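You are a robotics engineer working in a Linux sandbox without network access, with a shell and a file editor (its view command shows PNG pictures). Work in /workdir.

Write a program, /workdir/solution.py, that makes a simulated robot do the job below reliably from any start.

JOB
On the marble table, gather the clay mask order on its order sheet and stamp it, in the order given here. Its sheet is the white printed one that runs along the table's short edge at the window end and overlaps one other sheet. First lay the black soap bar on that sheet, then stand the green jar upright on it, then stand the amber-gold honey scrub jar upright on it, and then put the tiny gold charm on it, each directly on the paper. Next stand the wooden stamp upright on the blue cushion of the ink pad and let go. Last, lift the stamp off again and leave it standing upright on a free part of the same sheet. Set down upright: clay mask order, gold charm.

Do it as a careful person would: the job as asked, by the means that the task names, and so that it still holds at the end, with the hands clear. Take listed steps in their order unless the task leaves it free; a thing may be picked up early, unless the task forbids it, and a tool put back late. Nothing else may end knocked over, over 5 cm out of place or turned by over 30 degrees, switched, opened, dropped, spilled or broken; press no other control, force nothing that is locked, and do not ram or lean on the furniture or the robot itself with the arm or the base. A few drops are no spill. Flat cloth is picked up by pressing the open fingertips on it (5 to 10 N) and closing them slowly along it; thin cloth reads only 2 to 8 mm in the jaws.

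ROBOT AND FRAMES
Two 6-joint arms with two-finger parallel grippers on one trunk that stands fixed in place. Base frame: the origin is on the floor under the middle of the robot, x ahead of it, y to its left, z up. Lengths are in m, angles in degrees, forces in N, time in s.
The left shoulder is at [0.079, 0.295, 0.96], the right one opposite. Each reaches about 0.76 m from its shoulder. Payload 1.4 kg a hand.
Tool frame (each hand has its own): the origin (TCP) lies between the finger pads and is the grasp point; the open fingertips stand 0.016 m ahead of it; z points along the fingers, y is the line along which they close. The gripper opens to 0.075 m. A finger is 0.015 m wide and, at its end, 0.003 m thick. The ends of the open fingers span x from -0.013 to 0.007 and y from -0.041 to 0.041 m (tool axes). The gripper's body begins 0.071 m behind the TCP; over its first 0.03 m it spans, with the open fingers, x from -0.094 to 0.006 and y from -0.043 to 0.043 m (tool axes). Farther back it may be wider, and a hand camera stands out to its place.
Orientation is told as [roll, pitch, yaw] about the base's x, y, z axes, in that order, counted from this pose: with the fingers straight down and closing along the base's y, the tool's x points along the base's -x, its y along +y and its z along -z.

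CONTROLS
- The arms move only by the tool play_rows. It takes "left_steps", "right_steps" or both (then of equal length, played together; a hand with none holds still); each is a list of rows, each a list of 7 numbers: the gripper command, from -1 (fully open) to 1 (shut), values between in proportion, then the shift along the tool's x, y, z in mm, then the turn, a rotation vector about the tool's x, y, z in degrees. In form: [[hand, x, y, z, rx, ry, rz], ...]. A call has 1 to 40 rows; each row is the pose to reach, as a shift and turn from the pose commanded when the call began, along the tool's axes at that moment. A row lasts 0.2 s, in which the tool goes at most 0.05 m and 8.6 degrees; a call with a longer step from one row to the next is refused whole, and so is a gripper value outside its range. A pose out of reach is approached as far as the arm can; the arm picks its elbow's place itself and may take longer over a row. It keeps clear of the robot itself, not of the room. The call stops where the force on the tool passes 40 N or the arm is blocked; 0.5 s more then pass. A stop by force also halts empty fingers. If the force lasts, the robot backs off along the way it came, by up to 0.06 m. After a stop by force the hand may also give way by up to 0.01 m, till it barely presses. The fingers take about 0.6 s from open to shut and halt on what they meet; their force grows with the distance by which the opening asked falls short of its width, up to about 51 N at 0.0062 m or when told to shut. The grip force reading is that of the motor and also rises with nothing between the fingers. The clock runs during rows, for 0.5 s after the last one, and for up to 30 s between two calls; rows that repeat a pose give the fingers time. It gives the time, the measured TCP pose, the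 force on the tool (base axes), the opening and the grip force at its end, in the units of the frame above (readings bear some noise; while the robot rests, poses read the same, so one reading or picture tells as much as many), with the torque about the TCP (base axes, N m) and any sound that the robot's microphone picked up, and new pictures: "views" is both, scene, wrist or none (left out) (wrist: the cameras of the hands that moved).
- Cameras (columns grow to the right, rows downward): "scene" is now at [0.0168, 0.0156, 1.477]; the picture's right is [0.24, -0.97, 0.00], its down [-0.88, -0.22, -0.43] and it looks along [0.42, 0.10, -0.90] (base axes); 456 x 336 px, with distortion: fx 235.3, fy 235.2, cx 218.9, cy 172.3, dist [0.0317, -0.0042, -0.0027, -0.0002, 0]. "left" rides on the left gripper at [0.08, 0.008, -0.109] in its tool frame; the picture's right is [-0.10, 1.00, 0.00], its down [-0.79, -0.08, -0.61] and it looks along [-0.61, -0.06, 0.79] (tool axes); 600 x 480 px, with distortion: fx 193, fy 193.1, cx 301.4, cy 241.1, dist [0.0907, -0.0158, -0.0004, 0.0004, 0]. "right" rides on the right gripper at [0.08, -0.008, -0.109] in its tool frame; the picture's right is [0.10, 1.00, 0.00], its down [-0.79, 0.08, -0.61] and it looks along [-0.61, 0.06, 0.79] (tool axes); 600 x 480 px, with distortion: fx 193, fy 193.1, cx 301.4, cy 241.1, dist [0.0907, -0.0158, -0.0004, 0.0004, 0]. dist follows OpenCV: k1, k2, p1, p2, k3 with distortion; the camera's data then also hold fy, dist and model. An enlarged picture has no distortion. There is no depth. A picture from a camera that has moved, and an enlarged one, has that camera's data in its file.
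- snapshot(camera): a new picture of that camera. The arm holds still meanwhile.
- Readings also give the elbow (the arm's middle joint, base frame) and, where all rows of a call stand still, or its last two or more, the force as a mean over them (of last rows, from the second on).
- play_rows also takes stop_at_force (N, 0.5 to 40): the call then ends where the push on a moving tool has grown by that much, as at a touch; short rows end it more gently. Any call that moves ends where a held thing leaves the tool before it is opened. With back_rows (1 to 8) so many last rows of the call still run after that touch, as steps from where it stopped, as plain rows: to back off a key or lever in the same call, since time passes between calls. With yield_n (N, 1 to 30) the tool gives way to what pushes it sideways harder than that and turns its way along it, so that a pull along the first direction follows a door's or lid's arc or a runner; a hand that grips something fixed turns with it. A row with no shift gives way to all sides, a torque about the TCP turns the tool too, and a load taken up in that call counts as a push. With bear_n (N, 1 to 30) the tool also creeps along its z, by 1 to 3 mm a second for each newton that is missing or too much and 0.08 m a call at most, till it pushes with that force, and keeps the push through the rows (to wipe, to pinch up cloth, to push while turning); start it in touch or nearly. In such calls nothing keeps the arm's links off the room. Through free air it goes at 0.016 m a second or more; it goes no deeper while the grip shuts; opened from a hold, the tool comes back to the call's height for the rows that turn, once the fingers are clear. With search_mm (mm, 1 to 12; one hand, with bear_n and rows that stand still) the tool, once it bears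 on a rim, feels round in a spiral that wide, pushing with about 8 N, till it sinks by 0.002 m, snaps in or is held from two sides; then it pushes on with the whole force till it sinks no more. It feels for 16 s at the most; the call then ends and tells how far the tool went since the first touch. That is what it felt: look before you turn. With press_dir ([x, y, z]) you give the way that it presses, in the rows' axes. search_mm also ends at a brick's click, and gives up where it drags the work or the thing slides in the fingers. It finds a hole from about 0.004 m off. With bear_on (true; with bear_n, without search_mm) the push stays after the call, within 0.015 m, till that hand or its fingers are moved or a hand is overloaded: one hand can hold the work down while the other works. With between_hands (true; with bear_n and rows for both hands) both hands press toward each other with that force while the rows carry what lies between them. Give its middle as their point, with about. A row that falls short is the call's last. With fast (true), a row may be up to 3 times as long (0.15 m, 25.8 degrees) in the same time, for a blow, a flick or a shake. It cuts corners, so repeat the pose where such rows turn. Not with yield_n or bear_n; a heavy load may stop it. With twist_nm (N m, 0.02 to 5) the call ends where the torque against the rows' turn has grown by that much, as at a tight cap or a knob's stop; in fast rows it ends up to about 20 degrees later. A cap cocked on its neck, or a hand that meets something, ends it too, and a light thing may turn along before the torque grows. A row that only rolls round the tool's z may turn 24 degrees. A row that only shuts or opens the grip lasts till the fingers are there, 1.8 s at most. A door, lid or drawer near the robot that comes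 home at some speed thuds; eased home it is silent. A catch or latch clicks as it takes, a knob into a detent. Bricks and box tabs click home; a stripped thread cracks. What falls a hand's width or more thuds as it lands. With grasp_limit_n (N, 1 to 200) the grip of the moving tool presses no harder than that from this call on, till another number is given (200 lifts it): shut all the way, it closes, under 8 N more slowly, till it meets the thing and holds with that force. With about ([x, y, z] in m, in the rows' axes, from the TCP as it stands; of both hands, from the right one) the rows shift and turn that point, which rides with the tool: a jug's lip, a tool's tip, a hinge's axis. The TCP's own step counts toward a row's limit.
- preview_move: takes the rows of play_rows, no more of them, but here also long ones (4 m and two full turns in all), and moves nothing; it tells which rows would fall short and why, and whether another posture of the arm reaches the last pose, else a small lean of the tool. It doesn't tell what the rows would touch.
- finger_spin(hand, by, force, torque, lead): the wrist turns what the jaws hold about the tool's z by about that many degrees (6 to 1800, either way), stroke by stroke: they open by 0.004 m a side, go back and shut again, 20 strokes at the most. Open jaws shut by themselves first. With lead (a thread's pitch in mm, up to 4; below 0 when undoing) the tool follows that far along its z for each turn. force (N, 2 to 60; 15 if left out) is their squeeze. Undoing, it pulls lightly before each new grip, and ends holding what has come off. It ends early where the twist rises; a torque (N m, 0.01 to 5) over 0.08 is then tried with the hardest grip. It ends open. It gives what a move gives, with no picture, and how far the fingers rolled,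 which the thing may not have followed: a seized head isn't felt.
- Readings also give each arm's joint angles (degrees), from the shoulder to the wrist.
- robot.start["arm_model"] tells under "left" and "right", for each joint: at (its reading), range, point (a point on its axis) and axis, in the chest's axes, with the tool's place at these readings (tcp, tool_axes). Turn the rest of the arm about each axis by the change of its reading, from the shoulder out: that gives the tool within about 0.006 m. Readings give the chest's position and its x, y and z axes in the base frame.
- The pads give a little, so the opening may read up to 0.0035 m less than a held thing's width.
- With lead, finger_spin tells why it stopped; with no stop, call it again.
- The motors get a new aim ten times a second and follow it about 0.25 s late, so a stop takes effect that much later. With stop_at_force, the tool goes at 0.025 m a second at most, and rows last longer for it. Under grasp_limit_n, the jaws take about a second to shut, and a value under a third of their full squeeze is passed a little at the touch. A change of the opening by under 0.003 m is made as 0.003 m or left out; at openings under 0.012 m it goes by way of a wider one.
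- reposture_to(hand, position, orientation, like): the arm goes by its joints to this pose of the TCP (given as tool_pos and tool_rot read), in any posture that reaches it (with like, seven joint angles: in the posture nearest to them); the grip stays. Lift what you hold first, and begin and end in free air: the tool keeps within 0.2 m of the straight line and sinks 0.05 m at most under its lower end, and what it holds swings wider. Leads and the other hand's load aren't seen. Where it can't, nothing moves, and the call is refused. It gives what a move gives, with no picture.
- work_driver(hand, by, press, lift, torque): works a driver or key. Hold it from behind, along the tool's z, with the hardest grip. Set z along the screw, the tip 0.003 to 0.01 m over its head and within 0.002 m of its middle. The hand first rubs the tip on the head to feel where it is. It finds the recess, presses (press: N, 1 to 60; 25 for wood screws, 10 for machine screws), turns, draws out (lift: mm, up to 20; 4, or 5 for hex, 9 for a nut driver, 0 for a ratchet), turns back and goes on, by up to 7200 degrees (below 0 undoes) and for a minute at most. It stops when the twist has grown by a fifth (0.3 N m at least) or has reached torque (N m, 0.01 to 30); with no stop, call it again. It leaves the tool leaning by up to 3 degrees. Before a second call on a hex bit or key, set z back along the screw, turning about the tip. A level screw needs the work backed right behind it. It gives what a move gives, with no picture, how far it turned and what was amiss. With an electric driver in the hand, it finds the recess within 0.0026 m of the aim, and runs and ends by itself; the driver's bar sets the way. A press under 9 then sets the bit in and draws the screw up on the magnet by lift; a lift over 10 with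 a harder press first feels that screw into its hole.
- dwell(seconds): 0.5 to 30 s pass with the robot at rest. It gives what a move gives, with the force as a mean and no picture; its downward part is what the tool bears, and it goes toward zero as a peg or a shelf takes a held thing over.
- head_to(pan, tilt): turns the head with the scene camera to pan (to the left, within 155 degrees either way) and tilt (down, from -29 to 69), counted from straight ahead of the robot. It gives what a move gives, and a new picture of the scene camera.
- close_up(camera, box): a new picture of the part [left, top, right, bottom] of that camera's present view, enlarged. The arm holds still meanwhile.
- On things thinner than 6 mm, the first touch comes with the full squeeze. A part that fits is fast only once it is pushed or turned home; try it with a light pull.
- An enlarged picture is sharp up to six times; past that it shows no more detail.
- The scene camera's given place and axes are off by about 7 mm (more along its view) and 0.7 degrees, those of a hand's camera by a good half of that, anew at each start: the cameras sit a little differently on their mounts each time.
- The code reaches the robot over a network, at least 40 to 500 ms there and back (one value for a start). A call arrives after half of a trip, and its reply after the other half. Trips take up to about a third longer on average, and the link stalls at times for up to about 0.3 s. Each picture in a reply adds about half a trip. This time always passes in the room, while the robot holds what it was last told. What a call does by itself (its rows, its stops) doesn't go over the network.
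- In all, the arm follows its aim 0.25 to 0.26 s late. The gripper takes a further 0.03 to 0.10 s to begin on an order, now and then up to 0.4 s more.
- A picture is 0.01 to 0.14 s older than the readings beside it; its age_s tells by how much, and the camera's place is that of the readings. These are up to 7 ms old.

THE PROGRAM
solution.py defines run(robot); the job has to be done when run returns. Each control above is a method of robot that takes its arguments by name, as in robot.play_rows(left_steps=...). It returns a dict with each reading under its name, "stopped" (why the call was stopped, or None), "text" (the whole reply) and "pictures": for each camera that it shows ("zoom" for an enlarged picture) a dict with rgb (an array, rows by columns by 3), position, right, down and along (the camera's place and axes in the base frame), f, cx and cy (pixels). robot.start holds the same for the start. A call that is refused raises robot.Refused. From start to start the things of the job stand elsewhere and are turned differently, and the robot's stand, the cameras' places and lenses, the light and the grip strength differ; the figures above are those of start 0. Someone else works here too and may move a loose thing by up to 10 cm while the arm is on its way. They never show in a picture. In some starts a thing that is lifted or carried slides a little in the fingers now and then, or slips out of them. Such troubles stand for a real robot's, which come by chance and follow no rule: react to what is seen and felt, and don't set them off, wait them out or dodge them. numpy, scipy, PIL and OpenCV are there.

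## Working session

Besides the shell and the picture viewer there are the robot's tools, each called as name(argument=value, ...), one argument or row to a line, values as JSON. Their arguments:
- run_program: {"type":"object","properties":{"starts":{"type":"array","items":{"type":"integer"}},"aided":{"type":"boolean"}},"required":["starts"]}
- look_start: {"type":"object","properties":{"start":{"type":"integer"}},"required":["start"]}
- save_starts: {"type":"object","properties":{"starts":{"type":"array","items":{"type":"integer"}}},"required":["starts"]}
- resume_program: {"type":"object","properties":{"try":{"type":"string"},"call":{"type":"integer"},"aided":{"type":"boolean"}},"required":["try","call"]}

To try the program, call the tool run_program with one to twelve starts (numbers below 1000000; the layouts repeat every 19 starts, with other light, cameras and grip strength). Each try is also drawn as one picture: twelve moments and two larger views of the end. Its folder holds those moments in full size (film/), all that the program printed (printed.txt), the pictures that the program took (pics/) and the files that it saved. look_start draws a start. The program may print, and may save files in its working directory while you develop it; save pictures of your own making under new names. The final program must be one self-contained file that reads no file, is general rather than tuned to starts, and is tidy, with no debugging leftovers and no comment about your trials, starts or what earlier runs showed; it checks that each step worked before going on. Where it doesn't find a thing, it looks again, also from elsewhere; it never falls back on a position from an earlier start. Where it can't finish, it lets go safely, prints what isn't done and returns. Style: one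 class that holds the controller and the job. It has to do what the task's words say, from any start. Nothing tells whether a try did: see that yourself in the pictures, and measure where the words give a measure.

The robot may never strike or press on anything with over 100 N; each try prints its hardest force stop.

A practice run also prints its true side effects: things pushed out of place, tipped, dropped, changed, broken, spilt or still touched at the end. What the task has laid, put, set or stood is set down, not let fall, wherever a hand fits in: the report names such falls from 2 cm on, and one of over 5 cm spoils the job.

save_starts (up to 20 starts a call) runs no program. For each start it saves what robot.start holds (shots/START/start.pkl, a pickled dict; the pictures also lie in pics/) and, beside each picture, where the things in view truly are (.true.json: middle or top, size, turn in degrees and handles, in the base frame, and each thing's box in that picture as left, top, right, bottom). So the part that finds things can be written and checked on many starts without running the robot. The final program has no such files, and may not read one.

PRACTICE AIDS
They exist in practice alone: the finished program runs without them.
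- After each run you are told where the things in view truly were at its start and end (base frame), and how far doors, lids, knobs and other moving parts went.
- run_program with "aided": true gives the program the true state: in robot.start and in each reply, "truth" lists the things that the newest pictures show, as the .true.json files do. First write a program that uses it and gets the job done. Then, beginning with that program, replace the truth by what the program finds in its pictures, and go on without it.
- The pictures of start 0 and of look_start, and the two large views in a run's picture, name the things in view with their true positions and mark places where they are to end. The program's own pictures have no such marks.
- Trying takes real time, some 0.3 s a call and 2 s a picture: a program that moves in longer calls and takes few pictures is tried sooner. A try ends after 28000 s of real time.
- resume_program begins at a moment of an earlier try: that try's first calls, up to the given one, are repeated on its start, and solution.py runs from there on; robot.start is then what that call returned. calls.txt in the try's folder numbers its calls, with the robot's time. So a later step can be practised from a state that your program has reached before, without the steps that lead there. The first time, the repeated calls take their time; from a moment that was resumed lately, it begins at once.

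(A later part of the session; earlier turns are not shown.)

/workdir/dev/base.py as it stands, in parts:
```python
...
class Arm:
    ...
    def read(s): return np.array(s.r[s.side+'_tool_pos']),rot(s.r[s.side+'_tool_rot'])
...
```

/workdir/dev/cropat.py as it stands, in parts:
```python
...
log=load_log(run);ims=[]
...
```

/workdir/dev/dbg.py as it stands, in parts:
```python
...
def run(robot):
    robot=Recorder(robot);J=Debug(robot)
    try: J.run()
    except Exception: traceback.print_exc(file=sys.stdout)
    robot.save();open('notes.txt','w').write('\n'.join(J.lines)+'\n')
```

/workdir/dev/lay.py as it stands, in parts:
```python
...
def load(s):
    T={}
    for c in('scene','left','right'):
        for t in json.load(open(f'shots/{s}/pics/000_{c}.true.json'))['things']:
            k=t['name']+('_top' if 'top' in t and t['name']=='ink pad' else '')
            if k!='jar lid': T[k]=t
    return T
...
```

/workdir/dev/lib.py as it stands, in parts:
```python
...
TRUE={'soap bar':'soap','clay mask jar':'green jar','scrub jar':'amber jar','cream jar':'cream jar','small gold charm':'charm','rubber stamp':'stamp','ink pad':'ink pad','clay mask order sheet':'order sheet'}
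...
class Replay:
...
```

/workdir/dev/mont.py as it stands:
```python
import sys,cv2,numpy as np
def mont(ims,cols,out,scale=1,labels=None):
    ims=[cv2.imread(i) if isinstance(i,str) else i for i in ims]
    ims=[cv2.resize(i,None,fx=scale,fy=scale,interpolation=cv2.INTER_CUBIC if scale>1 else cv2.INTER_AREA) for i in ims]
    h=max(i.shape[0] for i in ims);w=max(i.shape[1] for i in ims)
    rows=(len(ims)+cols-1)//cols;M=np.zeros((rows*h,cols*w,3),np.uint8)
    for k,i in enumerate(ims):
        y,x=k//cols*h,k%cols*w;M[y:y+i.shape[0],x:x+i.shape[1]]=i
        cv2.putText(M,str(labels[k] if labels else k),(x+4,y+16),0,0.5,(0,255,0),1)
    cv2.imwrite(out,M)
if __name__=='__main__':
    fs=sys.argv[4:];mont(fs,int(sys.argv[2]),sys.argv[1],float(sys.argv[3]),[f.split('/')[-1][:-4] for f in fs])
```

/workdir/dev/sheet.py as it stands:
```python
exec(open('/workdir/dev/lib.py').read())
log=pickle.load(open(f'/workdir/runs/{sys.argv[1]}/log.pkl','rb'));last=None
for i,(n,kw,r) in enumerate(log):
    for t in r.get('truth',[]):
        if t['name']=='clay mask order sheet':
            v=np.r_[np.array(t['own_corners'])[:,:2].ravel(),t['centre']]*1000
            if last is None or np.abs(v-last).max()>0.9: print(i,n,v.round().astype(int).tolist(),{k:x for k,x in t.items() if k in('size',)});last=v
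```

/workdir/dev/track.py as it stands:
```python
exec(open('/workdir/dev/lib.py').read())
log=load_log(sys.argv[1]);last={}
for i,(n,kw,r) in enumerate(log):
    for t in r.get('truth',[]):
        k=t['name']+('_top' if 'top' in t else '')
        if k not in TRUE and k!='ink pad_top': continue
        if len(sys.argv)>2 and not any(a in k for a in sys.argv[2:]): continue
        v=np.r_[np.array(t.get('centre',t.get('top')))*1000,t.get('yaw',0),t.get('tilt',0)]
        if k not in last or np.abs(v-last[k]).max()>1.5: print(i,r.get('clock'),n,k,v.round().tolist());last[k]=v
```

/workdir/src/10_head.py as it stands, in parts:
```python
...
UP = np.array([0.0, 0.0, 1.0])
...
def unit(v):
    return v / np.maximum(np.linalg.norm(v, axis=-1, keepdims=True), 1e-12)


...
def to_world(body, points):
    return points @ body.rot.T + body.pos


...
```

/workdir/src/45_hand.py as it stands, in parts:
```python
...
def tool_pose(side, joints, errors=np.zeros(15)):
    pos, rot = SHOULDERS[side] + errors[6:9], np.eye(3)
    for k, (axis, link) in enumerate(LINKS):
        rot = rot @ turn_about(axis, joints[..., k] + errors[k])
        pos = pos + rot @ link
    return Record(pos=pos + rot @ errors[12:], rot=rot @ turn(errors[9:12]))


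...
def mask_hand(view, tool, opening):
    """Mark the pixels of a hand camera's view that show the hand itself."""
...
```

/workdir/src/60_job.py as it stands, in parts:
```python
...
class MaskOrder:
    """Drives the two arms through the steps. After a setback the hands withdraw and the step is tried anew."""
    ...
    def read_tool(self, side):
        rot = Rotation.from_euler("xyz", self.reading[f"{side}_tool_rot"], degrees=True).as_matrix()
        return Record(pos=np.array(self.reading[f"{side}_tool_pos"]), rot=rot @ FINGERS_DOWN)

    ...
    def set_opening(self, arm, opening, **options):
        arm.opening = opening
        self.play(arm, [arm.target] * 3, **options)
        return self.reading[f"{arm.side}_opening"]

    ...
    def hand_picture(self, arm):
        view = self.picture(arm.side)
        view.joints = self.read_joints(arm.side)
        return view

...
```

```bash
cd /workdir; python3 dev/track.py 053_start201 charm; python3 dev/sheet.py 053_start201 | head -30; sed -n '/^\[11[4-9]\]/,/^\[17[0-9]\]/p' runs/053_start201/notes.txt | cut -c1-220 | head -50
```

```text
0 0.0 start small gold charm [538.0, -113.0, 769.0, 99.0, 0.0]
125 248.7 play_rows small gold charm [566.0, -119.0, 770.0, 98.0, 0.0]
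150 304.9 play_rows small gold charm [579.0, -106.0, 771.0, -89.0, 26.0]
152 307.4 play_rows small gold charm [580.0, -108.0, 772.0, -79.0, 16.0]
154 310.0 play_rows small gold charm [581.0, -109.0, 773.0, -81.0, 19.0]
155 311.4 play_rows small gold charm [581.0, -111.0, 772.0, -74.0, 13.0]
180 370.8 play_rows small gold charm [581.0, -111.0, 771.0, -74.0, 15.0]
181 372.5 play_rows small gold charm [581.0, -110.0, 771.0, -75.0, 17.0]
183 376.1 play_rows small gold charm [586.0, -118.0, 768.0, -38.0, 70.0]
184 378.8 play_rows small gold charm [581.0, -121.0, 849.0, -41.0, 69.0]
185 382.8 play_rows small gold charm [581.0, 87.0, 845.0, -76.0, 68.0]
187 385.4 play_rows small gold charm [562.0, 69.0, 763.0, 32.0, 104.0]
209 427.2 play_rows small gold charm [567.0, 67.0, 764.0, 31.0, 106.0]
211 430.2 play_rows small gold charm [562.0, 69.0, 763.0, 32.0, 104.0]
218 440.1 play_rows small gold charm [564.0, 65.0, 764.0, 46.0, 103.0]
219 441.8 play_rows small gold charm [560.0, 67.0, 791.0, 46.0, 102.0]
220 443.5 play_rows small gold charm [586.0, 71.0, 793.0, 36.0, 101.0]
222 445.7 play_rows small gold charm [591.0, 71.0, 782.0, 36.0, 102.0]
223 447.2 play_rows small gold charm [585.0, 75.0, 767.0, 37.0, 101.0]
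224 448.5 play_rows small gold charm [592.0, 73.0, 769.0, 37.0, 102.0]
225 449.8 play_rows small gold charm [590.0, 73.0, 764.0, 37.0, 102.0]
227 452.3 play_rows small gold charm [592.0, 74.0, 763.0, 23.0, 103.0]
229 454.9 play_rows small gold charm [592.0, 74.0, 764.0, 24.0, 101.0]
309 591.3 play_rows small gold charm [592.0, 74.0, 763.0, 24.0, 103.0]
310 592.7 play_rows small gold charm [592.0, 74.0, 764.0, 24.0, 101.0]
312 595.8 play_rows small gold charm [592.0, 74.0, 763.0, 24.0, 103.0]
0 start [771, 163, 561, 167, 555, -130, 765, -134, 663, 16, 760] {}
103 play_rows [771, 162, 561, 167, 555, -130, 765, -134, 663, 16, 760] {}
105 play_rows [771, 163, 561, 167, 555, -130, 765, -134, 663, 16, 760] {}
148 play_rows [771, 163, 561, 167, 556, -130, 766, -133, 664, 17, 760] {}
150 play_rows [767, 159, 557, 162, 568, -128, 757, -139, 659, 13, 762] {}
151 play_rows [767, 159, 557, 162, 569, -128, 757, -138, 659, 13, 762] {}
152 play_rows [767, 159, 557, 162, 566, -128, 758, -138, 660, 13, 762] {}
154 play_rows [767, 159, 557, 162, 566, -132, 759, -138, 660, 13, 761] {}
179 play_rows [767, 159, 557, 162, 566, -132, 760, -138, 660, 13, 761] {}
181 play_rows [767, 159, 557, 162, 566, -131, 760, -138, 660, 13, 761] {}
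183 play_rows [765, 159, 557, 158, 582, -129, 757, -138, 660, 12, 764] {}
184 play_rows [765, 159, 555, 160, 577, -133, 759, -138, 660, 12, 762] {}
209 play_rows [766, 159, 559, 157, 577, -133, 759, -138, 661, 12, 763] {}
211 play_rows [766, 159, 556, 160, 577, -133, 759, -138, 660, 12, 762] {}
216 play_rows [766, 159, 556, 159, 577, -133, 759, -138, 660, 12, 762] {}
218 play_rows [766, 159, 557, 157, 576, -133, 759, -138, 660, 12, 763] {}
219 play_rows [766, 159, 556, 158, 576, -133, 759, -138, 660, 12, 762] {}
223 play_rows [766, 159, 557, 157, 576, -133, 759, -138, 660, 12, 763] {}
224 play_rows [766, 159, 556, 157, 576, -133, 759, -138, 660, 12, 763] {}
227 play_rows [764, 159, 554, 155, 577, -134, 760, -138, 660, 11, 763] {}
228 play_rows [764, 159, 554, 155, 578, -135, 761, -138, 660, 11, 763] {}
229 play_rows [764, 160, 555, 155, 578, -135, 761, -138, 660, 11, 763] {}
230 play_rows [764, 160, 555, 154, 578, -135, 761, -138, 660, 11, 763] {}
231 play_rows [764, 160, 555, 155, 578, -135, 761, -138, 660, 11, 763] {}
309 play_rows [764, 160, 554, 156, 577, -135, 761, -138, 660, 11, 763] {}
310 play_rows [764, 160, 555, 155, 578, -135, 761, -138, 660, 11, 763] {}
312 play_rows [763, 160, 555, 156, 577, -135, 761, -138, 660, 11, 762] {}
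313 play_rows [764, 160, 555, 156, 577, -135, 761, -138, 660, 11, 762] {}
[115] MAP ink p(498,307 1.08 0.7) green(613,7 1.20 0.8) amber(697,116 1.08 0.8) cream(805,318 1.09 0.9) soap(607,-74 1.10 1.0) stamp(655,269 1.07 1.0) charm(533,-110 1.22 1.0) sheet 1.0
[115] PLAN charm left cost 1.2 tilt 45 to [586.29  69.23]
[117]  look 0.88 [ 0.2 -0.1  0.2] [ 0.5  1.7 -2.5] table 0.8/159 order 0.9/102 other 0.7/58 place 1.0/98 green 0.8/131 amber 0.8/122 soap 1.0/89 charm 1.0/17 [-0.5  0.1]
[119]  look 0.86 [ 0.  -0.1  0.1] [1.2 0.7 0.6] table 0.9/169 order 1.0/101 other 0.6/31 place 0.9/24 green 0.9/107 amber 0.8/100 soap 0.9/53 charm 1.0/13 [ 0. -0.]
[123]   touch 0.007 [-0.2 -1.8  0.2] F [0.7, 0.4, 1.2] w 0.0315 0.1
[124]  look 0.85 [-0.1  0.1  0. ] [ 0.7  0.6 -0.9] table 0.8/159 order 0.9/82 other 0.6/16 place 0.7/22 green 0.9/88 amber 0.9/93 soap 0.8/34 charm 1.0/12 [0.  0.1]
[124]   at charm [ 0.5 -1.4 -0.7] F [0.7, 0.4, 1.2] w 0.0315 0.1
[125]   grip charm [ 0.2 -0.7 -0.7] F [6.3, -4.6, -1.0] w 0.0 20.4
[125]   the fingers shut to 0 mm on the charm
[130]   open  [0. 0. 0.] F [5.0, -5.5, -0.1] w 0.032 0.0
[137] MAP ink p(498,307 1.08 0.7) green(613,7 1.20 0.8) amber(697,116 1.08 0.8) cream(804,318 1.08 0.9) soap(607,-74 1.10 1.0) stamp(655,269 1.07 1.0) charm(559,-115 0.79 1.0) sheet 1.0
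[139]  search ('charm', array([ 563.8 , -114.71,  760.  ]), 0.74)
[140] PLAN charm right cost 3.9 tilt 42 to [574.54  81.44]
[142]  look 0.87 [-0.1  0.1 -0. ] [ 1.8 -1.9  2.4] table 0.9/142 order 1.0/112 other 0.8/154 place 1.0/88 ink p 0.7/70 green 0.8/66 amber 0.8/29 cream 0.0/8 soap 1.0/74 stamp 0.8/17 charm 0.7/9 [-1.2  0.6]
[144]  look 0.82 [-0.   0.   0.1] [-0.9 -0.8  1.3] table 0.8/121 order 1.0/58 other 0.9/93 place 0.9/76 ink p 0.2/19 green 0.8/31 amber 0.0/4 soap 0.7/72 stamp 0.7/21 charm 1.0/8 [-0.7  0. ]
[148]   touch 0.007 [ 1.7 -1.6  0.1] F [-1.0, -0.5, 3.6] w 0.0319 0.1
[149]  look 0.87 [ 0.1 -0.   0.2] [-1.4  0.6  1. ] table 0.9/101 order 0.9/41 other 0.9/91 place 0.9/66 green 0.8/30 soap 0.9/51 stamp 0.5/17 charm 1.0/10 [ 0.4 -0.2]
[149]   at charm [-0.  -0.9  1. ] F [-1.0, -0.5, 3.6] w 0.0319 0.1
[150]   grip charm [4.  1.3 1.9] F [0.8, 0.3, 2.0] w 0.0017 13.5
[150]   the fingers shut to 2 mm on the charm
[155]   open  [0. 0. 0.] F [2.2, 1.1, -1.5] w 0.0317 0.0
[162] MAP ink p(498,307 1.08 0.7) green(611,4 1.18 0.9) amber(693,113 1.09 0.8) cream(804,318 1.09 0.9) soap(613,-74 1.00 0.8) stamp(655,269 1.07 1.0) charm(974,-132 0.67 0.5) sheet 0.7
[164]  search ('charm', array([ 582.2 , -106.35,  760.  ]), 0.74)
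[165] PLAN charm right cost 11.6 tilt 44 to [583.51 100.3 ]
[167]  look 0.72 [-0.  -0.3 -0.2] [ 1.4 -1.5  1.8] table 0.9/136 order 0.4/117 other 0.7/128 place 1.0/107 ink p 0.7/59 green 0.7/62 amber 0.8/28 cream 0.3/10 soap 0.5/80 stamp 0.8/28 charm 0.2/9 [-0.1  0. ]
[167]   the charm is not where it was
[173] MAP ink p(498,307 1.08 0.7) green(611,4 1.18 0.9) amber(693,113 1.09 0.8) cream(804,318 1.08 0.9) soap(613,-74 1.02 0.8) stamp(655,269 1.07 1.0) charm(577,-108 0.86 1.0) sheet 0.7
```

```bash
cd /workdir; python3 dev/track.py 053_start204 soap | head -40; sed -n '/^\[28\]/,/^\[75\]/p' runs/053_start204/notes.txt | cut -c1-220 | head -40
```

```text
0 0.0 start soap bar [690.0, -313.0, 772.0, 134.0, 0.0]
38 79.4 play_rows soap bar [689.0, -314.0, 772.0, 136.0, 0.0]
65 122.4 play_rows soap bar [689.0, -316.0, 772.0, 140.0, 0.0]
66 124.5 play_rows soap bar [686.0, -317.0, 816.0, 140.0, 1.0]
67 129.1 play_rows soap bar [611.0, -105.0, 811.0, -141.0, 7.0]
69 131.4 play_rows soap bar [623.0, -93.0, 792.0, -140.0, 7.0]
70 132.8 play_rows soap bar [617.0, -93.0, 777.0, -140.0, 8.0]
71 134.2 play_rows soap bar [621.0, -92.0, 778.0, -140.0, 8.0]
72 135.9 play_rows soap bar [623.0, -89.0, 778.0, -139.0, 8.0]
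75 149.7 dwell soap bar [619.0, -92.0, 775.0, -139.0, 6.0]
76 151.2 play_rows soap bar [675.0, -28.0, 773.0, 20.0, 180.0]
127 268.1 play_rows soap bar [677.0, -27.0, 773.0, 20.0, 180.0]
129 271.1 play_rows soap bar [679.0, -30.0, 773.0, 21.0, 180.0]
130 273.2 play_rows soap bar [672.0, -34.0, 828.0, 21.0, 179.0]
131 274.4 play_rows soap bar [673.0, -30.0, 837.0, 21.0, 179.0]
132 276.9 play_rows soap bar [597.0, -88.0, 823.0, 50.0, 177.0]
134 279.4 play_rows soap bar [615.0, -92.0, 799.0, 50.0, 179.0]
135 281.0 play_rows soap bar [613.0, -94.0, 784.0, 50.0, 180.0]
136 282.4 play_rows soap bar [612.0, -94.0, 776.0, 50.0, 180.0]
137 284.1 play_rows soap bar [611.0, -93.0, 773.0, 50.0, 179.0]
139 286.8 play_rows soap bar [613.0, -94.0, 772.0, 50.0, 180.0]
141 298.8 play_rows soap bar [615.0, -96.0, 772.0, 50.0, 180.0]
[28] MAP ink p(244,149 1.06 0.8) green(493,-131 1.18 0.9) amber(429,-67 1.19 0.8) cream(490,295 1.19 0.9) soap(688,-317 1.06 0.9) stamp(414,245 1.21 0.9) charm(699,-184 1.19 1.0) sheet 1.0
[28] PLAN soap right cost 3.6 tilt 49 to [562.1  -52.41]
[30]  look 0.94 [0.7 0.1 0.2] [-6.6 -2.8 -0.7] table 1.0/124 soap 0.9/111 [0.3 0.1]
[32]  look 0.86 [-0.1  0.1 -0. ] [-3.  -2.8 -0.7] table 0.8/123 soap 1.0/98 charm 0.7/14 [ 0.1 -0.8]
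[35]  look 0.77 [ 1.3 -1.9  0.5] [-3.4  2.2  1.4] table 0.9/93 soap 0.7/70 charm 0.1/16 [ 0.1 -0.9]
[35]   at soap [-15.2   1.2  -2.9] F [-16.3, -2.9, 2.0] w 0.075 0.1
[37]  look 0.77 [-0.   0.5 -0.1] [ 1.2 -2.2 -2.3] table 0.6/122 soap 1.0/93 charm 0.6/15 [-2.5 -0.4]
[40]  look 0.77 [ 0.1 -0.5 -0. ] [ 0.7 -0.5  2.9] table 0.9/91 soap 0.6/72 charm 0.1/7 [-0.3 -0.8]
[40]   at soap [-7.4 -0.8 -1.7] F [5.5, 0.9, 0.6] w 0.075 0.1
[42]  look 0.73 [-0.   0.4 -0. ] [-0.6 -0.  -2.7] table 0.6/123 soap 0.9/95 charm 0.3/10 [-0.6  0.4]
[45]  look 0.79 [ 0.  -0.4  0. ] [1.5 1.1 1.2] table 0.9/92 soap 0.7/71 charm 0.4/14 [ 0.2 -0.3]
[45]   at soap [-12.7  -0.5  -5.7] F [-11.0, -1.0, 1.6] w 0.075 0.1
[47]  look 0.76 [-0.2  1.1 -0.1] [-5.9 -1.8 -5.6] table 0.7/124 soap 0.9/97 charm 0.3/7 [ 1.  -2.5]
[50]  look 0.64 [ 0.8 -3.2  0.9] [3.7 3.4 9.4] table 0.9/102 soap 0.4/88 charm 0.1/16 [ 0.1 -0.1]
[50]   at soap [-4.6  4.  16.1] F [12.0, 1.5, -2.4] w 0.075 0.0
[50]   the fingers don't get round the soap
[57] MAP ink p(244,149 1.06 0.7) green(493,-131 1.18 0.9) amber(429,-67 1.20 0.8) cream(490,295 1.18 0.9) soap(686,-320 1.06 0.9) stamp(415,245 1.21 0.9) charm(699,-184 1.18 1.0) sheet 1.0
[57] PLAN soap right cost 9.4 tilt 50 to [ 611.95 -104.38]
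[59]  look 0.89 [-1.9  3.6 -0.6] [ 3.7  1.2 -5.6] table 0.9/138 soap 0.8/109 [-0.8  0.6]
[61]  look 0.84 [-0.1  0.  -0.1] [7.3 2.7 0.2] table 0.7/117 soap 0.9/101 charm 1.0/28 [ 0.5 -0.3]
[64]  look 0.71 [ 0.   0.2 -0.1] [ 0.3 -2.1 -0.6] table 0.6/94 soap 0.7/97 charm 1.0/29 [ 0.4 -0.2]
[64]   at soap [ 0.5 -1.5  5.7] F [0.3, -0.6, 2.3] w 0.075 0.0
[65]   grip soap [ 0.4 -2.5  3.2] F [-5.6, 0.1, 1.1] w 0.0581 25.0
[68]  look 0.78 [ 0.   0.  -0.6] [-3.1 -6.8 -0.9] table 0.6/130 order 1.0/161 other 0.2/41 place 0.9/59 green 0.9/85 cream 0.7/71 charm 1.0/15 
[72]   touch 0.007 [3.9 2.1 7.4] F [5.9, 0.6, 0.5] w 0.0543 22.6
[72]   down soap [3.9 2.1 7.4] F [5.9, 0.6, 0.5] w 0.0543 22.6
[81]   open  [0. 0. 0.] F [5.0, 1.6, -1.8] w 0.0748 0.1
[88] MAP ink p(244,149 1.06 0.8) green(493,-131 1.18 0.9) amber(429,-67 1.20 0.8) cream(490,295 1.18 0.9) soap(674,-32 0.82 1.0) stamp(414,245 1.21 0.9) charm(699,-184 1.18 1.0) sheet 1.0
[90]  search ('soap', array([621.96, -96.87, 760.3 ]), 0.7)
[92]  search ('soap', array([607.29, -65.51, 760.  ]), 0.7)
[94]  search None
[96]  search None
[98]  search ('soap', array([600.19, -48.26, 760.  ]), 0.69)
[101]  search ('soap', array([535.57, 250.85, 760.  ]), 0.54)
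[103]  search None
[106]  search ('soap', array([610.65, -74.65, 760.  ]), 0.61)
[108]  search ('soap', array([621.96, -96.87, 760.3 ]), 0.7)
[111]  search ('soap', array([658.23,  -0.65, 760.  ]), 0.65)
[113]  search ('soap', array([549.58, 230.77, 760.  ]), 0.53)
[115]  search ('soap', array([537.27, 373.84, 760.  ]), 0.51)
```

```bash
cd /workdir; cat > /tmp/cant.py <<'E'
exec(open('/workdir/dev/lib.py').read())
rows=[]
for d in sorted(glob.glob('/workdir/runs/0[345]*_start*')):
    try: log=pickle.load(open(d+'/log.pkl','rb'))
    except Exception: continue
    J=MaskOrder.__new__(MaskOrder);J.reading=log[0][2];S=None;side='right'
    for i,(n,kw,r) in enumerate(log):
        J.reading={**J.reading,**r}
        if n=='play_rows': side='left' if 'left_steps' in kw else 'right'
        for t in r.get('truth',[]):
            if t['name']=='soap bar': S=t
        if n=='dwell' and kw['seconds']>5 and S:
            nxt=[t for _,_,q in log[i+1:i+6] for t in q.get('truth',[]) if t['name']=='soap bar']
            mv=max(np.linalg.norm(np.array(t['centre'])-S['centre']) for t in nxt)*1000 if nxt else -1
            rows.append((round(abs(np.degrees(np.arcsin(J.read_tool(side).rot[2,1])))),S['tilt'],round(J.reading[side+'_opening']*1000,1),round(mv),d[-12:]))
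rows.sort();print(len(rows))
import collections
G=collections.defaultdict(list)
for r in rows: G[r[0]].append(f"{r[1]}"+(f"!{r[3]}({r[4]})" if r[3]>5 else ''))
for k,v in G.items(): print(k,' '.join(v))
E
python3 /tmp/cant.py; ls runs/053_start201/pics | sed -n 30,60p | tr '\n' ' '; sed -n 118,128p runs/053_start201/calls.txt | cut -c1-150; cat dev/cropat.py
```

```text
55
0 0 0 0 1 1
1 0 0 0 0 0 1 1 1 1 1 2
2 0 0 0 0 0 0 7
3 0 0 0 1 1 2
4 0 1!6(/044_start56) 1 1 2
5 0 0 0 1
6 0 0 1 180
7 1!7(/045_start62) 1 6!85(053_start204)
8 0 1
9 0
10 0 1 1
11 2
14 3
15 0 5
031_scene.png 032_zoom.json 032_zoom.png 033_zoom.json 033_zoom.png 034_zoom.json 034_zoom.png 035_zoom.json 035_zoom.png 038_right.json 038_right.png 040_right.json 040_right.png 044_right.json 044_right.png 050_right.json 050_right.png 070_scene.json 070_scene.png 071_zoom.json 071_zoom.png 072_zoom.json 072_zoom.png 073_zoom.json 073_zoom.png 074_zoom.json 074_zoom.png 077_right.json 077_right.png 079_right.json 079_right.png 118 238.6 s play_rows
119 238.8 s snapshot
120 240.6 s play_rows
121 242.0 s play_rows
122 243.7 s play_rows
123 245.4 s play_rows
124 245.6 s snapshot
125 248.7 s play_rows
126 250.0 s play_rows
127 251.4 s play_rows
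128 252.7 s play_rows
exec(open('/workdir/dev/lib.py').read())
run=sys.argv[1];P=np.array([float(sys.argv[2]),float(sys.argv[3]),0.76]);R=float(sys.argv[4]);idx=[int(a) for a in sys.argv[5:]]
log=load_log(run);ims=[]
for i,(n,kw,r) in enumerate(log):
    if i in idx:
        for k,p in r.get('pictures',{}).items():
            v=view_of(p);c=project(v,P);h=int(R*v.focal[0]/np.linalg.norm(P-v.pos))
            im=cv2.getRectSubPix(np.asarray(p['rgb'])[...,::-1].copy(),(2*h,2*h),tuple(map(float,c)))
            im=cv2.resize(im,(400,400),interpolation=cv2.INTER_CUBIC);cv2.putText(im,f'{i}{k}',(5,20),0,0.6,(0,0,255));ims.append(im)
while len(ims)%3: ims.append(0*ims[0])
cv2.imwrite('/workdir/v/crop.png',np.vstack([np.hstack(ims[i:i+3]) for i in range(0,len(ims),3)]))
```

```bash
cd /workdir; cat > /tmp/cant2.py <<'E'
exec(open('/workdir/dev/lib.py').read())
for d in sorted(glob.glob('/workdir/runs/0[345]*_start*')):
    try: log=pickle.load(open(d+'/log.pkl','rb'))
    except Exception: continue
    J=MaskOrder.__new__(MaskOrder);J.reading=log[0][2];S=None;side='right';H=[]
    for i,(n,kw,r) in enumerate(log):
        J.reading={**J.reading,**r}
        if n=='play_rows': side='left' if 'left_steps' in kw else 'right'
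        for t in r.get('truth',[]):
            if t['name']=='soap bar': S=t
        if S: H.append(f"{n[:2]} z{S['centre'][2]*1000:.0f} t{S['tilt']} w{J.reading[side+'_opening']*1000:.1f} g{J.reading[side+'_grip_force']:.0f} h{J.reading[side+'_tool_pos'][2]*1000:.0f} c{np.degrees(np.arcsin(J.read_tool(side).rot[2,1])):.0f}")
        if n=='dwell' and kw['seconds']>5 and S and 3<=S['tilt']<170: print(d[-12:],' | '.join(H[-10:]));print(S)
E
python3 /tmp/cant2.py; python3 dev/cropat.py 053_start201 0.55 -0.115 0.05 117 119 124 142 144 149
```

```text
/039_start42 pl z807 t1 w54.8 g21 h819 c1 | pl z806 t1 w54.8 g21 h817 c1 | sn z806 t1 w54.8 g21 h817 c1 | pl z785 t0 w54.8 g21 h797 c1 | pl z782 t1 w54.8 g21 h794 c2 | pl z772 t0 w54.8 g21 h784 c1 | pl z773 t1 w54.8 g22 h786 c2 | pl z772 t0 w55.1 g5 h785 c2 | pl z772 t0 w55.1 g5 h784 c2 | dw z777 t7 w55.1 g5 h784 c2
{'name': 'soap bar', 'centre': [0.624, -0.103, 0.777], 'size': [0.08, 0.055, 0.024], 'yaw': -26.0, 'tilt': 7, 'foot_top_z': [0.76, 0.794]}
/052_start34 pl z794 t3 w57.4 g23 h816 c-14 | pl z788 t2 w57.4 g22 h812 c-13 | sn z788 t2 w57.4 g22 h812 c-13 | pl z786 t3 w57.4 g22 h808 c-13 | pl z784 t3 w57.4 g23 h807 c-13 | pl z773 t2 w57.4 g22 h796 c-13 | pl z773 t2 w57.4 g22 h797 c-14 | pl z773 t2 w57.9 g6 h797 c-14 | pl z773 t3 w57.9 g6 h796 c-14 | dw z773 t3 w57.8 g5 h796 c-14
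{'name': 'soap bar', 'centre': [0.671, -0.076, 0.773], 'size': [0.08, 0.055, 0.024], 'yaw': -130.0, 'tilt': 3, 'foot_top_z': [0.76, 0.787]}
/052_start34 pl z787 t2 w57.9 g23 h813 c-13 | pl z789 t1 w57.9 g23 h813 c-13 | sn z789 t1 w57.9 g23 h813 c-13 | pl z791 t1 w57.9 g23 h815 c-14 | pl z775 t4 w56.3 g22 h801 c-14 | pl z775 t4 w56.3 g22 h800 c-14 | pl z774 t5 w56.3 g21 h800 c-15 | pl z774 t5 w56.7 g6 h800 c-15 | pl z774 t5 w56.5 g6 h800 c-15 | dw z774 t5 w56.5 g6 h800 c-15
{'name': 'soap bar', 'centre': [0.685, -0.096, 0.774], 'size': [0.08, 0.055, 0.024], 'yaw': -132.0, 'tilt': 5, 'foot_top_z': [0.76, 0.789]}
053_start204 pl z816 t1 w57.6 g24 h824 c3 | pl z811 t7 w54.3 g23 h822 c8 | sn z811 t7 w54.3 g23 h822 c8 | pl z792 t7 w54.3 g23 h801 c7 | pl z777 t8 w54.3 g23 h787 c8 | pl z778 t8 w54.3 g23 h787 c7 | pl z778 t8 w54.3 g23 h787 c7 | pl z779 t7 w54.8 g5 h787 c7 | pl z778 t7 w54.8 g5 h786 c6 | dw z775 t6 w54.8 g4 h783 c7
{'name': 'soap bar', 'centre': [0.619, -0.092, 0.775], 'size': [0.08, 0.055, 0.024], 'yaw': -139.0, 'tilt': 6, 'foot_top_z': [0.76, 0.789]}
```

View /workdir/v/crop.png

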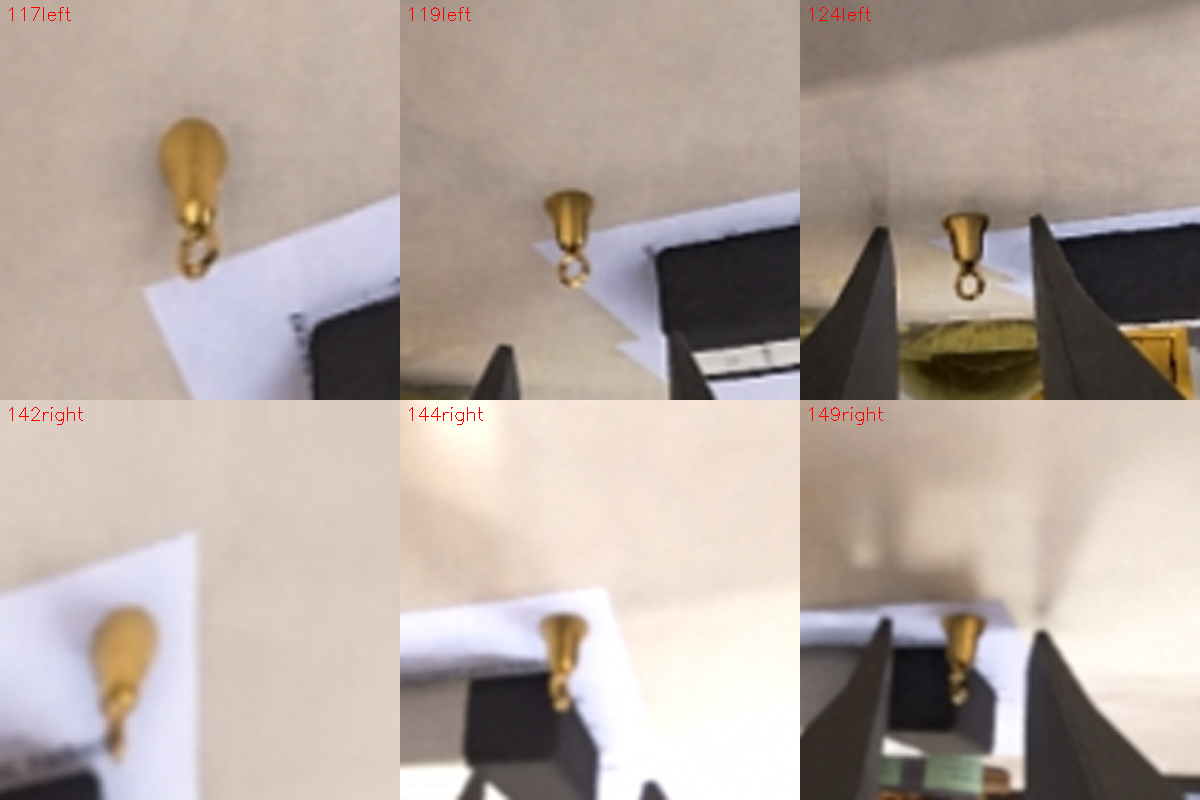

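```bash
cd /workdir; cat > /tmp/ch.py <<'E'
exec(open('/workdir/dev/lib.py').read())
for d in sorted(glob.glob('/workdir/runs/0[345]*_start*')):
    try: log=pickle.load(open(d+'/log.pkl','rb'))
    except Exception: continue
    J=MaskOrder.__new__(MaskOrder);J.reading=log[0][2];S=None;out=[]
    for i,(n,kw,r) in enumerate(log):
        J.reading={**J.reading,**r};old=S
        for t in r.get('truth',[]):
            if t['name']=='small gold charm': S=t
        if n=='play_rows' and kw.get('grasp_limit_n')==10 and old and old['centre'][2]>0.7665 and not out:
            side='left' if 'left_steps' in kw else 'right';T=J.read_tool(side);h=unit(np.cross(T.rot[:,1],UP));m=(np.array(S['centre'])-old['centre'])*1000
            out.append(f"{d[-2:]}{side[0]} t{np.degrees(np.arccos(-T.rot[2,2])):.0f} w{J.reading[side+'_opening']*1000:.1f} f{m@h:.0f} s{m@np.cross(UP,h):.0f} T{S['tilt']}")
    if out: print(out[0],end=' | ')
E
python3 /tmp/ch.py
```

```text
38r t51 w6.1 f2 s-1 T2 | 39r t37 w8.3 f0 s0 T0 | 40r t36 w6.5 f4 s2 T0 | 41r t42 w6.3 f3 s2 T0 | 42r t46 w5.7 f6 s1 T0 | 43r t34 w7.8 f3 s-1 T0 | 44r t34 w9.2 f1 s-1 T0 | 45l t45 w6.4 f1 s1 T0 | 46r t39 w6.1 f4 s1 T0 | 47r t30 w6.7 f1 s-2 T0 | 48r t19 w7.2 f0 s0 T0 | 49l t46 w6.5 f0 s0 T1 | 50r t33 w6.7 f2 s-1 T1 | 51r t20 w8.5 f1 s-0 T0 | 53r t43 w5.8 f5 s-2 T0 | 54r t44 w6.3 f0 s1 T0 | 55l t41 w6.7 f4 s-3 T2 | 57r t50 w6.0 f3 s-0 T1 | 09r t43 w6.2 f3 s-0 T0 | 30r t46 w6.0 f5 s1 T3 | 38r t36 w8.5 f0 s1 T0 | 59l t38 w6.2 f3 s0 T3 | 52r t44 w6.3 f1 s-0 T0 | 56r t48 w5.9 f3 s2 T0 | 58r t29 w6.9 f1 s1 T0 | 59r t29 w9.5 f1 s1 T0 | 60r t44 w5.6 f7 s-0 T1 | 61r t44 w6.0 f3 s1 T2 | 62r t30 w7.3 f3 s4 T0 | 63r t41 w6.0 f1 s3 T0 | 64l t43 w6.1 f1 s-1 T1 | 65r t34 w6.5 f-1 s1 T0 | 66r t30 w6.4 f2 s1 T0 | 67r t24 w7.5 f1 s-0 T0 | 73r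 t46 w6.0 f0 s0 T1 | 76r t49 w6.4 f3 s-4 T2 | 78r t34 w6.6 f3 s-2 T0 | 00r t22 w7.8 f0 s1 T0 | 01l t46 w0.0 f29 s3 T0 | 02r t35 w6.3 f4 s0 T0 | 03r t28 w7.2 f3 s1 T0 | 04r t44 w6.4 f-0 s3 T3 | 05r t39 w7.0 f1 s-0 T0 | 06r t44 w6.2 f1 s-0 T0 | 07l t41 w6.7 f3 s-1 T0 | 08l t45 w6.7 f0 s-1 T0 | 09r t50 w5.3 f5 s1 T2 | 
```

```bash
cd /workdir; sed -n 1,258p src/30_vision.py; sed -n 256,276p src/60_job.py; cat dev/rep.py
```

```text
# ---------------------------------------------------------------- pictures

def view_of(picture):
    """A picture with its camera as a body whose x, y, z are right, down and along."""
    rgb = np.asarray(picture["rgb"], np.float32)
    axes = np.array([picture["right"], picture["down"], picture["along"]], float).T
    return Record(rgb=rgb, pos=np.array(picture["position"], float), rot=Rotation.from_matrix(axes).as_matrix(),
                  focal=np.array([picture["f"], picture.get("fy", picture["f"])]),
                  centre=np.array([picture["cx"], picture["cy"]]), dist=picture.get("dist", np.zeros(5)),
                  blind=np.zeros(rgb.shape[:2], np.uint8))


def project(view, points):
    """Pixels of points; those behind or far beside the camera land outside the picture."""
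    local = to_local(view, points)
    xy = local[..., :2] / np.maximum(local[..., 2:], 1e-6)
    r2 = (xy ** 2).sum(-1, keepdims=True)
    k1, k2, p1, p2 = view.dist[:4]
    near = np.minimum(r2, 4.0)
    skew = np.array([p2, p1]) * near + 2 * xy * np.clip(xy @ [p2, p1], -0.1, 0.1)[..., None]
    return np.clip((xy * (1 + k1 * near + k2 * near ** 2) + skew) * view.focal + view.centre, -1e4, 1e4)


def pixel_on_table(view, pixels, height=0.0):
    """Where pixels of an undistorted view meet a level above the table."""
    xy = (np.asarray(pixels, float) - view.centre) / view.focal
    rays = np.concatenate([xy, np.ones(xy.shape[:-1] + (1,))], -1) @ view.rot.T
    return view.pos + rays * (TABLE_Z + height - view.pos[2]) / rays[..., 2:]


def sample(image, pixels, mode=cv2.INTER_LINEAR, outside=0.0):
    """Image values at a two-dimensional array of pixels."""
    return cv2.remap(image, pixels.astype(np.float32), None, mode,
                     borderMode=cv2.BORDER_CONSTANT, borderValue=(outside,) * 3)


def is_blind(view, pixels):
    return sample(view.blind, pixels[None], cv2.INTER_NEAREST, 1)[0] > 0


def in_glare(view, pixels):
    """Whether the picture is burnt out beside each pixel, which hides or shifts the faint edge of paper."""
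    return sample(view.rgb, pixels + grid((-3, 0, 3), (-3, 0, 3))[:, None]).min(-1).max(0) > 250


def paint_hull(image, pixels, value):
    cv2.fillConvexPoly(image, cv2.convexHull(np.round(pixels * 8).astype(np.int32)), value, shift=3)


def matched_exposure(colours, reference, usable):
    """Colours regraded so that their levels are those of the same pixels in a reference."""
    lightness = reference.mean(1)
    light = usable & (lightness >= 0.8 * np.percentile(lightness[usable], 90))
    ours, theirs = (np.median(pixels[light][::7], axis=0) for pixels in (colours, reference))
    return colours * theirs / np.maximum(ours, 1.0)


def top_view(views, cell, x_range=(0.16, 1.2), y_range=(-0.7, 0.76)):
    """Pictures taken from one place, stitched as a camera there would see them looking straight down."""
    eye = views[0].pos
    shape = (int(np.ptp(x_range) / cell), int(np.ptp(y_range) / cell))
    top = Record(pos=eye.copy(), rot=np.array([[0.0, -1, 0], [-1, 0, 0], [0, 0, -1]]), dist=np.zeros(5),
                 focal=np.full(2, (eye[2] - TABLE_Z) / cell), cell=cell,
                 centre=np.array([y_range[1] - eye[1], x_range[1] - eye[0]]) / cell,
                 rgb=np.zeros(shape + (3,), np.float32), blind=np.ones(shape, np.uint8))
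    points = pixel_on_table(top, np.dstack(np.meshgrid(np.arange(shape[1]), np.arange(shape[0]))))
    for view in sorted(views, key=lambda v: v.focal[0]):
        pixels = project(view, points)
        inside = ((pixels > 2) & (pixels < np.array(view.blind.shape[::-1]) - 3)).all(-1)
        colours = np.clip(sample(view.rgb, pixels, cv2.INTER_CUBIC)[inside], 0, 255)
        if not top.blind[inside].all():
            colours = matched_exposure(colours, top.rgb[inside], top.blind[inside] == 0)
        top.rgb[inside] = colours
        top.blind[inside] = sample(view.blind, pixels, cv2.INTER_NEAREST)[inside]
    return top


def read_colours(view, bare=True):
    """Express a top view's colours relative to the marble, which is most of its bare, light area.

    Where the picture is burnt out, the lost channels are put back: as paper if all are lost, else as marble.
    """
    lightness, bare, burnt = view.rgb.mean(-1), bare & (view.blind == 0), view.rgb > 246
    light = bare & (lightness > 0.75 * np.percentile(lightness[bare], 90))
    sound = light & ~burnt.any(-1)
    hue = np.median(view.rgb[sound if sound.sum() > 0.03 * light.sum() else light], axis=0)
    marble = hue / hue[2] * np.median(view.rgb[light, 2])
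    rgb = np.where(burnt, np.maximum(view.rgb, hue / hue[2] * view.rgb[..., 2:]), view.rgb)
    logs = np.log((rgb + 8) / (marble + 8))
    view.colours = np.dstack([logs.mean(-1), logs[..., 2] - logs[..., 0], logs[..., 1] - logs[..., 0]])
    view.colours[burnt.all(-1)] = PAINTS["paper"][0]
    view.likeness = {}


def likeness(view, paint):
    """How much each pixel looks like a paint, from 0 to 1."""
    if paint not in view.likeness:
        shades = np.array(PAINTS[paint], np.float32).reshape(-1, 2, 3)
        misfit = np.min([(((view.colours - mean) / spread) ** 2).sum(-1) for mean, spread in shades], axis=0)
        view.likeness[paint] = (view.blind == 0) / (1 + (misfit / 3) ** 3)
    return view.likeness[paint]


# ---------------------------------------------------------------- matching outlines to pictures

def hidden_by(part, eye, points):
    """Whether a solid lies between the eye and each point, all in the solid's frame."""
    hidden = np.zeros(len(points), bool)
    rays = points - eye
    length = np.linalg.norm(rays, axis=1)
    close = np.linalg.norm(np.cross(rays, part.centre - eye), axis=1) < part.radius * length
    slope = rays[close] @ part.planes[:, :3].T
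    crossing = -(part.planes[:, :3] @ eye + part.planes[:, 3]) / np.where(np.abs(slope) < 1e-12, 1e-12, slope)
    enter = np.where(slope < 0, crossing, 0.0).max(1, initial=0.0)
    leave = np.where(slope >= 0, crossing, 1.0).min(1, initial=1.0)
    hidden[close] = (leave - enter) * length[close] > 0.0002
    return hidden


def outline(view, things, spacing=4.0):
    """The things' visible silhouettes: points, pixels, outward directions and expected contrasts."""
    found, parts = [], [(k, part) for k, thing in enumerate(things) for part in thing.solids]
    for number, (k, part) in enumerate(parts):
        rays = to_local(things[k], view.pos) - part.at
        rim = np.flatnonzero(np.prod([(rays * face).sum(1) for face in part.faces], axis=0) < 0)
        points = to_world(things[k], part.at[rim])
        pixels = project(view, points)
        if len(rim) == 0 or part.paint == "open":
            continue
        keep = np.flatnonzero(~is_blind(view, pixels))
        keep = keep[np.unique((pixels[keep] // spacing) @ [1, 1e4], return_index=True)[1]]
        rim = rim[keep]
        across = np.cross(part.along[rim], rays[rim])
        across *= np.sign((across * (part.faces[0][rim] + part.faces[1][rim])).sum(1))[:, None]
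        found.append(np.column_stack([points[keep], part.along[rim] @ things[k].rot.T, unit(across) @ things[k].rot.T,
                                      np.tile([*CONTRASTS.get(part.paint, (0, 0, 0)), k, number], (len(rim), 1))]))
    rows = np.vstack(found + [np.zeros((0, 14))])
    for number, (k, part) in enumerate(parts):
        covered = hidden_by(part, to_local(things[k], view.pos), to_local(things[k], rows[:, :3]))
        rows = rows[~covered | (rows[:, 13] == number)]
    points = rows[:, :3]
    pixels = project(view, points)
    slopes = np.stack([(project(view, points + 1e-5 * axis) - pixels) / 1e-5 for axis in np.eye(3)], -1)
    along = unit(np.einsum("nij,nj->ni", slopes, rows[:, 3:6]))
    normals = along[:, ::-1] * [1, -1]
    normals *= np.sign(np.einsum("ni,nij,nj->n", normals, slopes, rows[:, 6:9]))[:, None]
    return Record(points=points, pixels=pixels, normals=normals, slopes=slopes, contrasts=rows[:, 9:12],
                  owners=rows[:, 12].astype(int))


def tones(view):
    """Brightness, redness and blueness, in which edges are sought."""
    if not hasattr(view, "tones"):
        mix = np.array([[0.33, 0.34, 0.33], [1.0, -1.0, 0.0], [-0.7, -0.7, 1.4]], np.float32)
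        view.tones = cv2.GaussianBlur(view.rgb @ mix.T, (0, 0), 0.7)
    return view.tones


def edge_strength(inward_change, contrasts):
    """Strength of colour changes (..., point, tone); signed where the contrast is known."""
    return np.where(contrasts.any(1), np.maximum((inward_change * contrasts).sum(-1), 0),
                    np.linalg.norm(inward_change, axis=-1))


def edge_offsets(view, line, reach):
    """For each outline point, the offset of the nearest clear edge and whether there is one."""
    steps = np.arange(-reach - 2, reach + 2.1, 0.5)
    pixels = line.pixels + steps[:, None, None] * line.normals
    profile = sum(sample(tones(view), pixels + side * line.normals[:, ::-1] * [1, -1]) for side in (-1.5, 0, 1.5)) / 3
    strength = edge_strength(profile[:-4] - profile[4:], line.contrasts)
    before, here, after = strength[:-2], strength[1:-1], strength[2:]
    steps = steps[3:-3]
    merit = ((here >= before) & (here > after) & (here > 5)) * here / (here + 25)
    merit = merit * np.exp(-(steps[:, None] / reach) ** 2)
    best = merit.argmax(0), np.arange(len(line.pixels))
    bend = np.minimum(before[best] - 2 * here[best] + after[best], -1e-6)
    seen = (merit[best] > 0) & ~sample(view.blind, pixels, cv2.INTER_NEAREST, 1).any(0)
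    return steps[best[0]] + np.clip(0.25 * (before[best] - after[best]) / bend, -0.5, 0.5), seen


def freedom(body, spread, pivot=None):
    """Leave for a body to move. spread: deviations of its turn and shift, or a root of their covariance."""
    root = np.diag(spread)[:, np.flatnonzero(spread)] if np.ndim(spread) == 1 else spread
    return Record(body=body, root=root, pivot=(body.pos if pivot is None else pivot).copy(),
                  pos=body.pos.copy(), rot=body.rot.copy(), amount=np.zeros(root.shape[1]))


def move_bodies(freedoms, amounts):
    for free in freedoms:
        free.amount, amounts = amounts[:len(free.amount)], amounts[len(free.amount):]
        twist = free.root @ free.amount
        spin = turn(twist[:3])
        free.body.pos, free.body.rot = free.pivot + twist[3:] + spin @ (free.pos - free.pivot), spin @ free.rot


def pixel_rates(view, things, line, freedoms):
    """How the outline's pixels move with each of the freedoms: (point, 2, freedom)."""
    columns = []
    for free in freedoms:
        lever = line.points - free.pivot - (free.root @ free.amount)[3:]
        rates = np.concatenate([np.cross(lever[:, None], line.slopes), line.slopes], -1) @ free.root
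        moved = -1.0 if free.body is view else np.array([t is free.body for t in things])[line.owners, None, None]
        columns.append(rates * moved)
    return np.concatenate(columns, -1)


def search_edges(view, things, freedoms, blurs):
    """Coarse match: draw many poses, keep those whose outlines fall on blurred edges, and narrow down."""
    random = np.random.default_rng(0)
    mean = np.concatenate([free.amount for free in freedoms])
    root = 1.2 * np.eye(len(mean))
    for blur in blurs:
        line = outline(view, things, max(5.0, 1.2 * blur))
        if len(line.points) < 10:
            return
        smooth = cv2.GaussianBlur(tones(view), (0, 0), blur)
        slopes = [cv2.Sobel(smooth, -1, *order, scale=blur * 2.5 / 8) * (view.blind == 0)[..., None].astype(np.float32)
                  for order in ((1, 0), (0, 1))]
        steps = random.standard_normal((1200, len(mean))) @ root.T
        pixels = line.pixels + np.einsum("nik,mk->mni", pixel_rates(view, things, line, freedoms), steps)
        inward = -sum(sample(slope, pixels) * line.normals[:, k, None].astype(np.float32) for k, slope in enumerate(slopes))
        strength = edge_strength(inward, line.contrasts.astype(np.float32))
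        merit = 300 * (strength / (strength + 30)).mean(1) - ((mean + steps) ** 2).sum(1) / 2
        best = steps[np.argsort(-merit)[:60]]
        mean = mean + best.mean(0)
        root = np.linalg.cholesky(1.3 * np.atleast_2d(np.cov(best.T)) + 0.05 * root @ root.T)
        move_bodies(freedoms, mean)


def fit_edges(view, things, freedoms, reaches=(6, 4, 3, 3)):
    """Fine match by least squares. Gives the share of each outline that lies on an edge, and the covariance."""
    amounts = np.concatenate([free.amount for free in freedoms])
    fit = Record(support={thing.name: 0.0 for thing in things}, points={thing.name: 0 for thing in things},
                 share=0.0, covariance=np.eye(len(amounts)))
    for reach in reaches:
        line = outline(view, things)
        if len(line.points) < 4:
            return fit
        offsets, seen = edge_offsets(view, line, reach)
        rates = np.einsum("ni,nik->nk", line.normals, pixel_rates(view, things, line, freedoms))
        scale = np.linalg.norm(np.einsum("ni,nij->nj", line.normals, line.slopes), axis=1)
        noise = np.hypot(0.4, 0.0004 * scale)
        step = np.zeros(len(amounts))
        for slack in (reach / 2, reach / 4, reach / 6):
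            weights = seen / (1 + ((offsets - rates @ step) / np.hypot(noise, slack)) ** 2) ** 2 / (3 * noise) ** 2
            fit.covariance = np.linalg.inv(rates.T * weights @ rates + np.eye(len(amounts)))
            step = fit.covariance @ (rates.T * weights @ offsets - amounts)
        amounts = amounts + step
        move_bodies(freedoms, amounts)
    close = seen & (np.abs(offsets - rates @ step) < 0.5 + 2 * noise)
    counted = close | ~((line.contrasts == CONTRASTS["paper"]).all(1) & in_glare(view, line.pixels))
    fit.share = close.sum() / max(counted.sum(), 1)
    for k, thing in enumerate(things):
        fit.points[thing.name] = int(counted[line.owners == k].sum())
        fit.support[thing.name] = close[line.owners == k].sum() / max(fit.points[thing.name], 1)
    return fit


    def match(self, view, tool, rates, doubt):
        """Fit a hand camera to the map, and tell what that says about the arm's errors and their covariance."""
        root = np.linalg.cholesky(rates @ doubt @ rates.T)
        camera, things = Record(**vars(view)), [Record(**vars(thing)) for thing in self.things.values()]
        scene, free = self.flat_things() + things, freedom(camera, root, tool.pos)
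        search_edges(camera, scene, [free], [b for b in (14, 10, 7, 5, 3.5, 2.5) if b < 3 + 250 * np.linalg.norm(root[:3])])
        fit = fit_edges(camera, scene, [free] + [freedom(thing, SLIDING / 6) for thing in things])
        gain = doubt @ rates.T @ np.linalg.inv(root.T)
        fit.correction, fit.doubt = gain @ free.amount, doubt - gain @ (np.eye(6) - fit.covariance[:6, :6]) @ gain.T
        fit.view, fit.things, fit.matched = camera, {thing.name: thing for thing in things}, fit.share > 0.55
        fit.twist = root @ free.amount
        return fit

    def check_view(self, arm, name, lenient):
        """Look whether everything, and one thing above all, is still where the map has it; refine that one."""
        fit = self.look(arm)
        self.note("look", arm, fit, name)
        for other in [name] + ([] if lenient else list(self.things)):
            points = 4 if other == name and name in self.things else 40
            if fit.points[other] >= points and fit.support[other] < (0.55 if other == name and not lenient else 0.3):
exec(open('/workdir/dev/lib.py').read())
src=open('/workdir/dev/dbg.py').read();exec(src[:src.index('def run(')])
R=Replay(sys.argv[1]);J=Debug(R)
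try: J.run()
except (EOFError,AssertionError) as e: print('end',e)
print('\n'.join(l[:200] for l in J.lines if 'look' in l and int(l[1:l.index(']')])>=int(sys.argv[2])))
```

```bash
cd /workdir; cat > dev/inhand.py <<'E'
exec(open('/workdir/dev/lib.py').read())
src=open('/workdir/dev/dbg.py').read();exec(src[:src.index('def run(')])
out=[]
class T(Debug):
    T={}
    def call(s,c,**k):
        r=super().call(c,**k)
        for t in r.get('truth',[]): s.T[TRUE.get(t['name'],t['name'])]=t
        return r
    def look(s,arm,view=None):
        view=view or s.hand_picture(arm);raw=Record(**vars(view));raw.blind=view.blind.copy()
        fit=super().look(arm,view)
        if arm.held:
            tool=tool_pose(arm.side,raw.joints,arm.errors);raw.pos,raw.rot=to_world(tool,arm.mount.pos),tool.rot@arm.mount.rot
            mask_hand(raw,tool,s.reading[f'{arm.side}_opening'])
            out.append(dict(run=sys.argv[1],view=raw,tool=tool,held=Record(**vars(arm.held)),truth=s.T[arm.held.name],w=s.reading[f'{arm.side}_opening']))
        return fit
R=Replay(sys.argv[1]);J=T(R)
try: J.run()
except (EOFError,AssertionError) as e: print('end',e)
for o in out: o['view'].rgb=o['view'].rgb.astype(np.uint8);vars(o['view']).pop('tones',None)
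pickle.dump(out,open(f'/workdir/dev/held_{sys.argv[1]}.pkl','wb'));print(sys.argv[1],len(out))
E
time (cd runs; ls -d 053_*) | xargs -P2 -n1 python3 dev/inhand.py 2>&1 | grep -v Setback
```

```text
053_start200 6
053_start201 9
053_start202 6
053_start203 6
053_start205 6
053_start204 7
053_start206 6
053_start207 6
053_start208 6
053_start209 6
real	4m22.785s
user	8m12.901s
sys	0m16.387s
```

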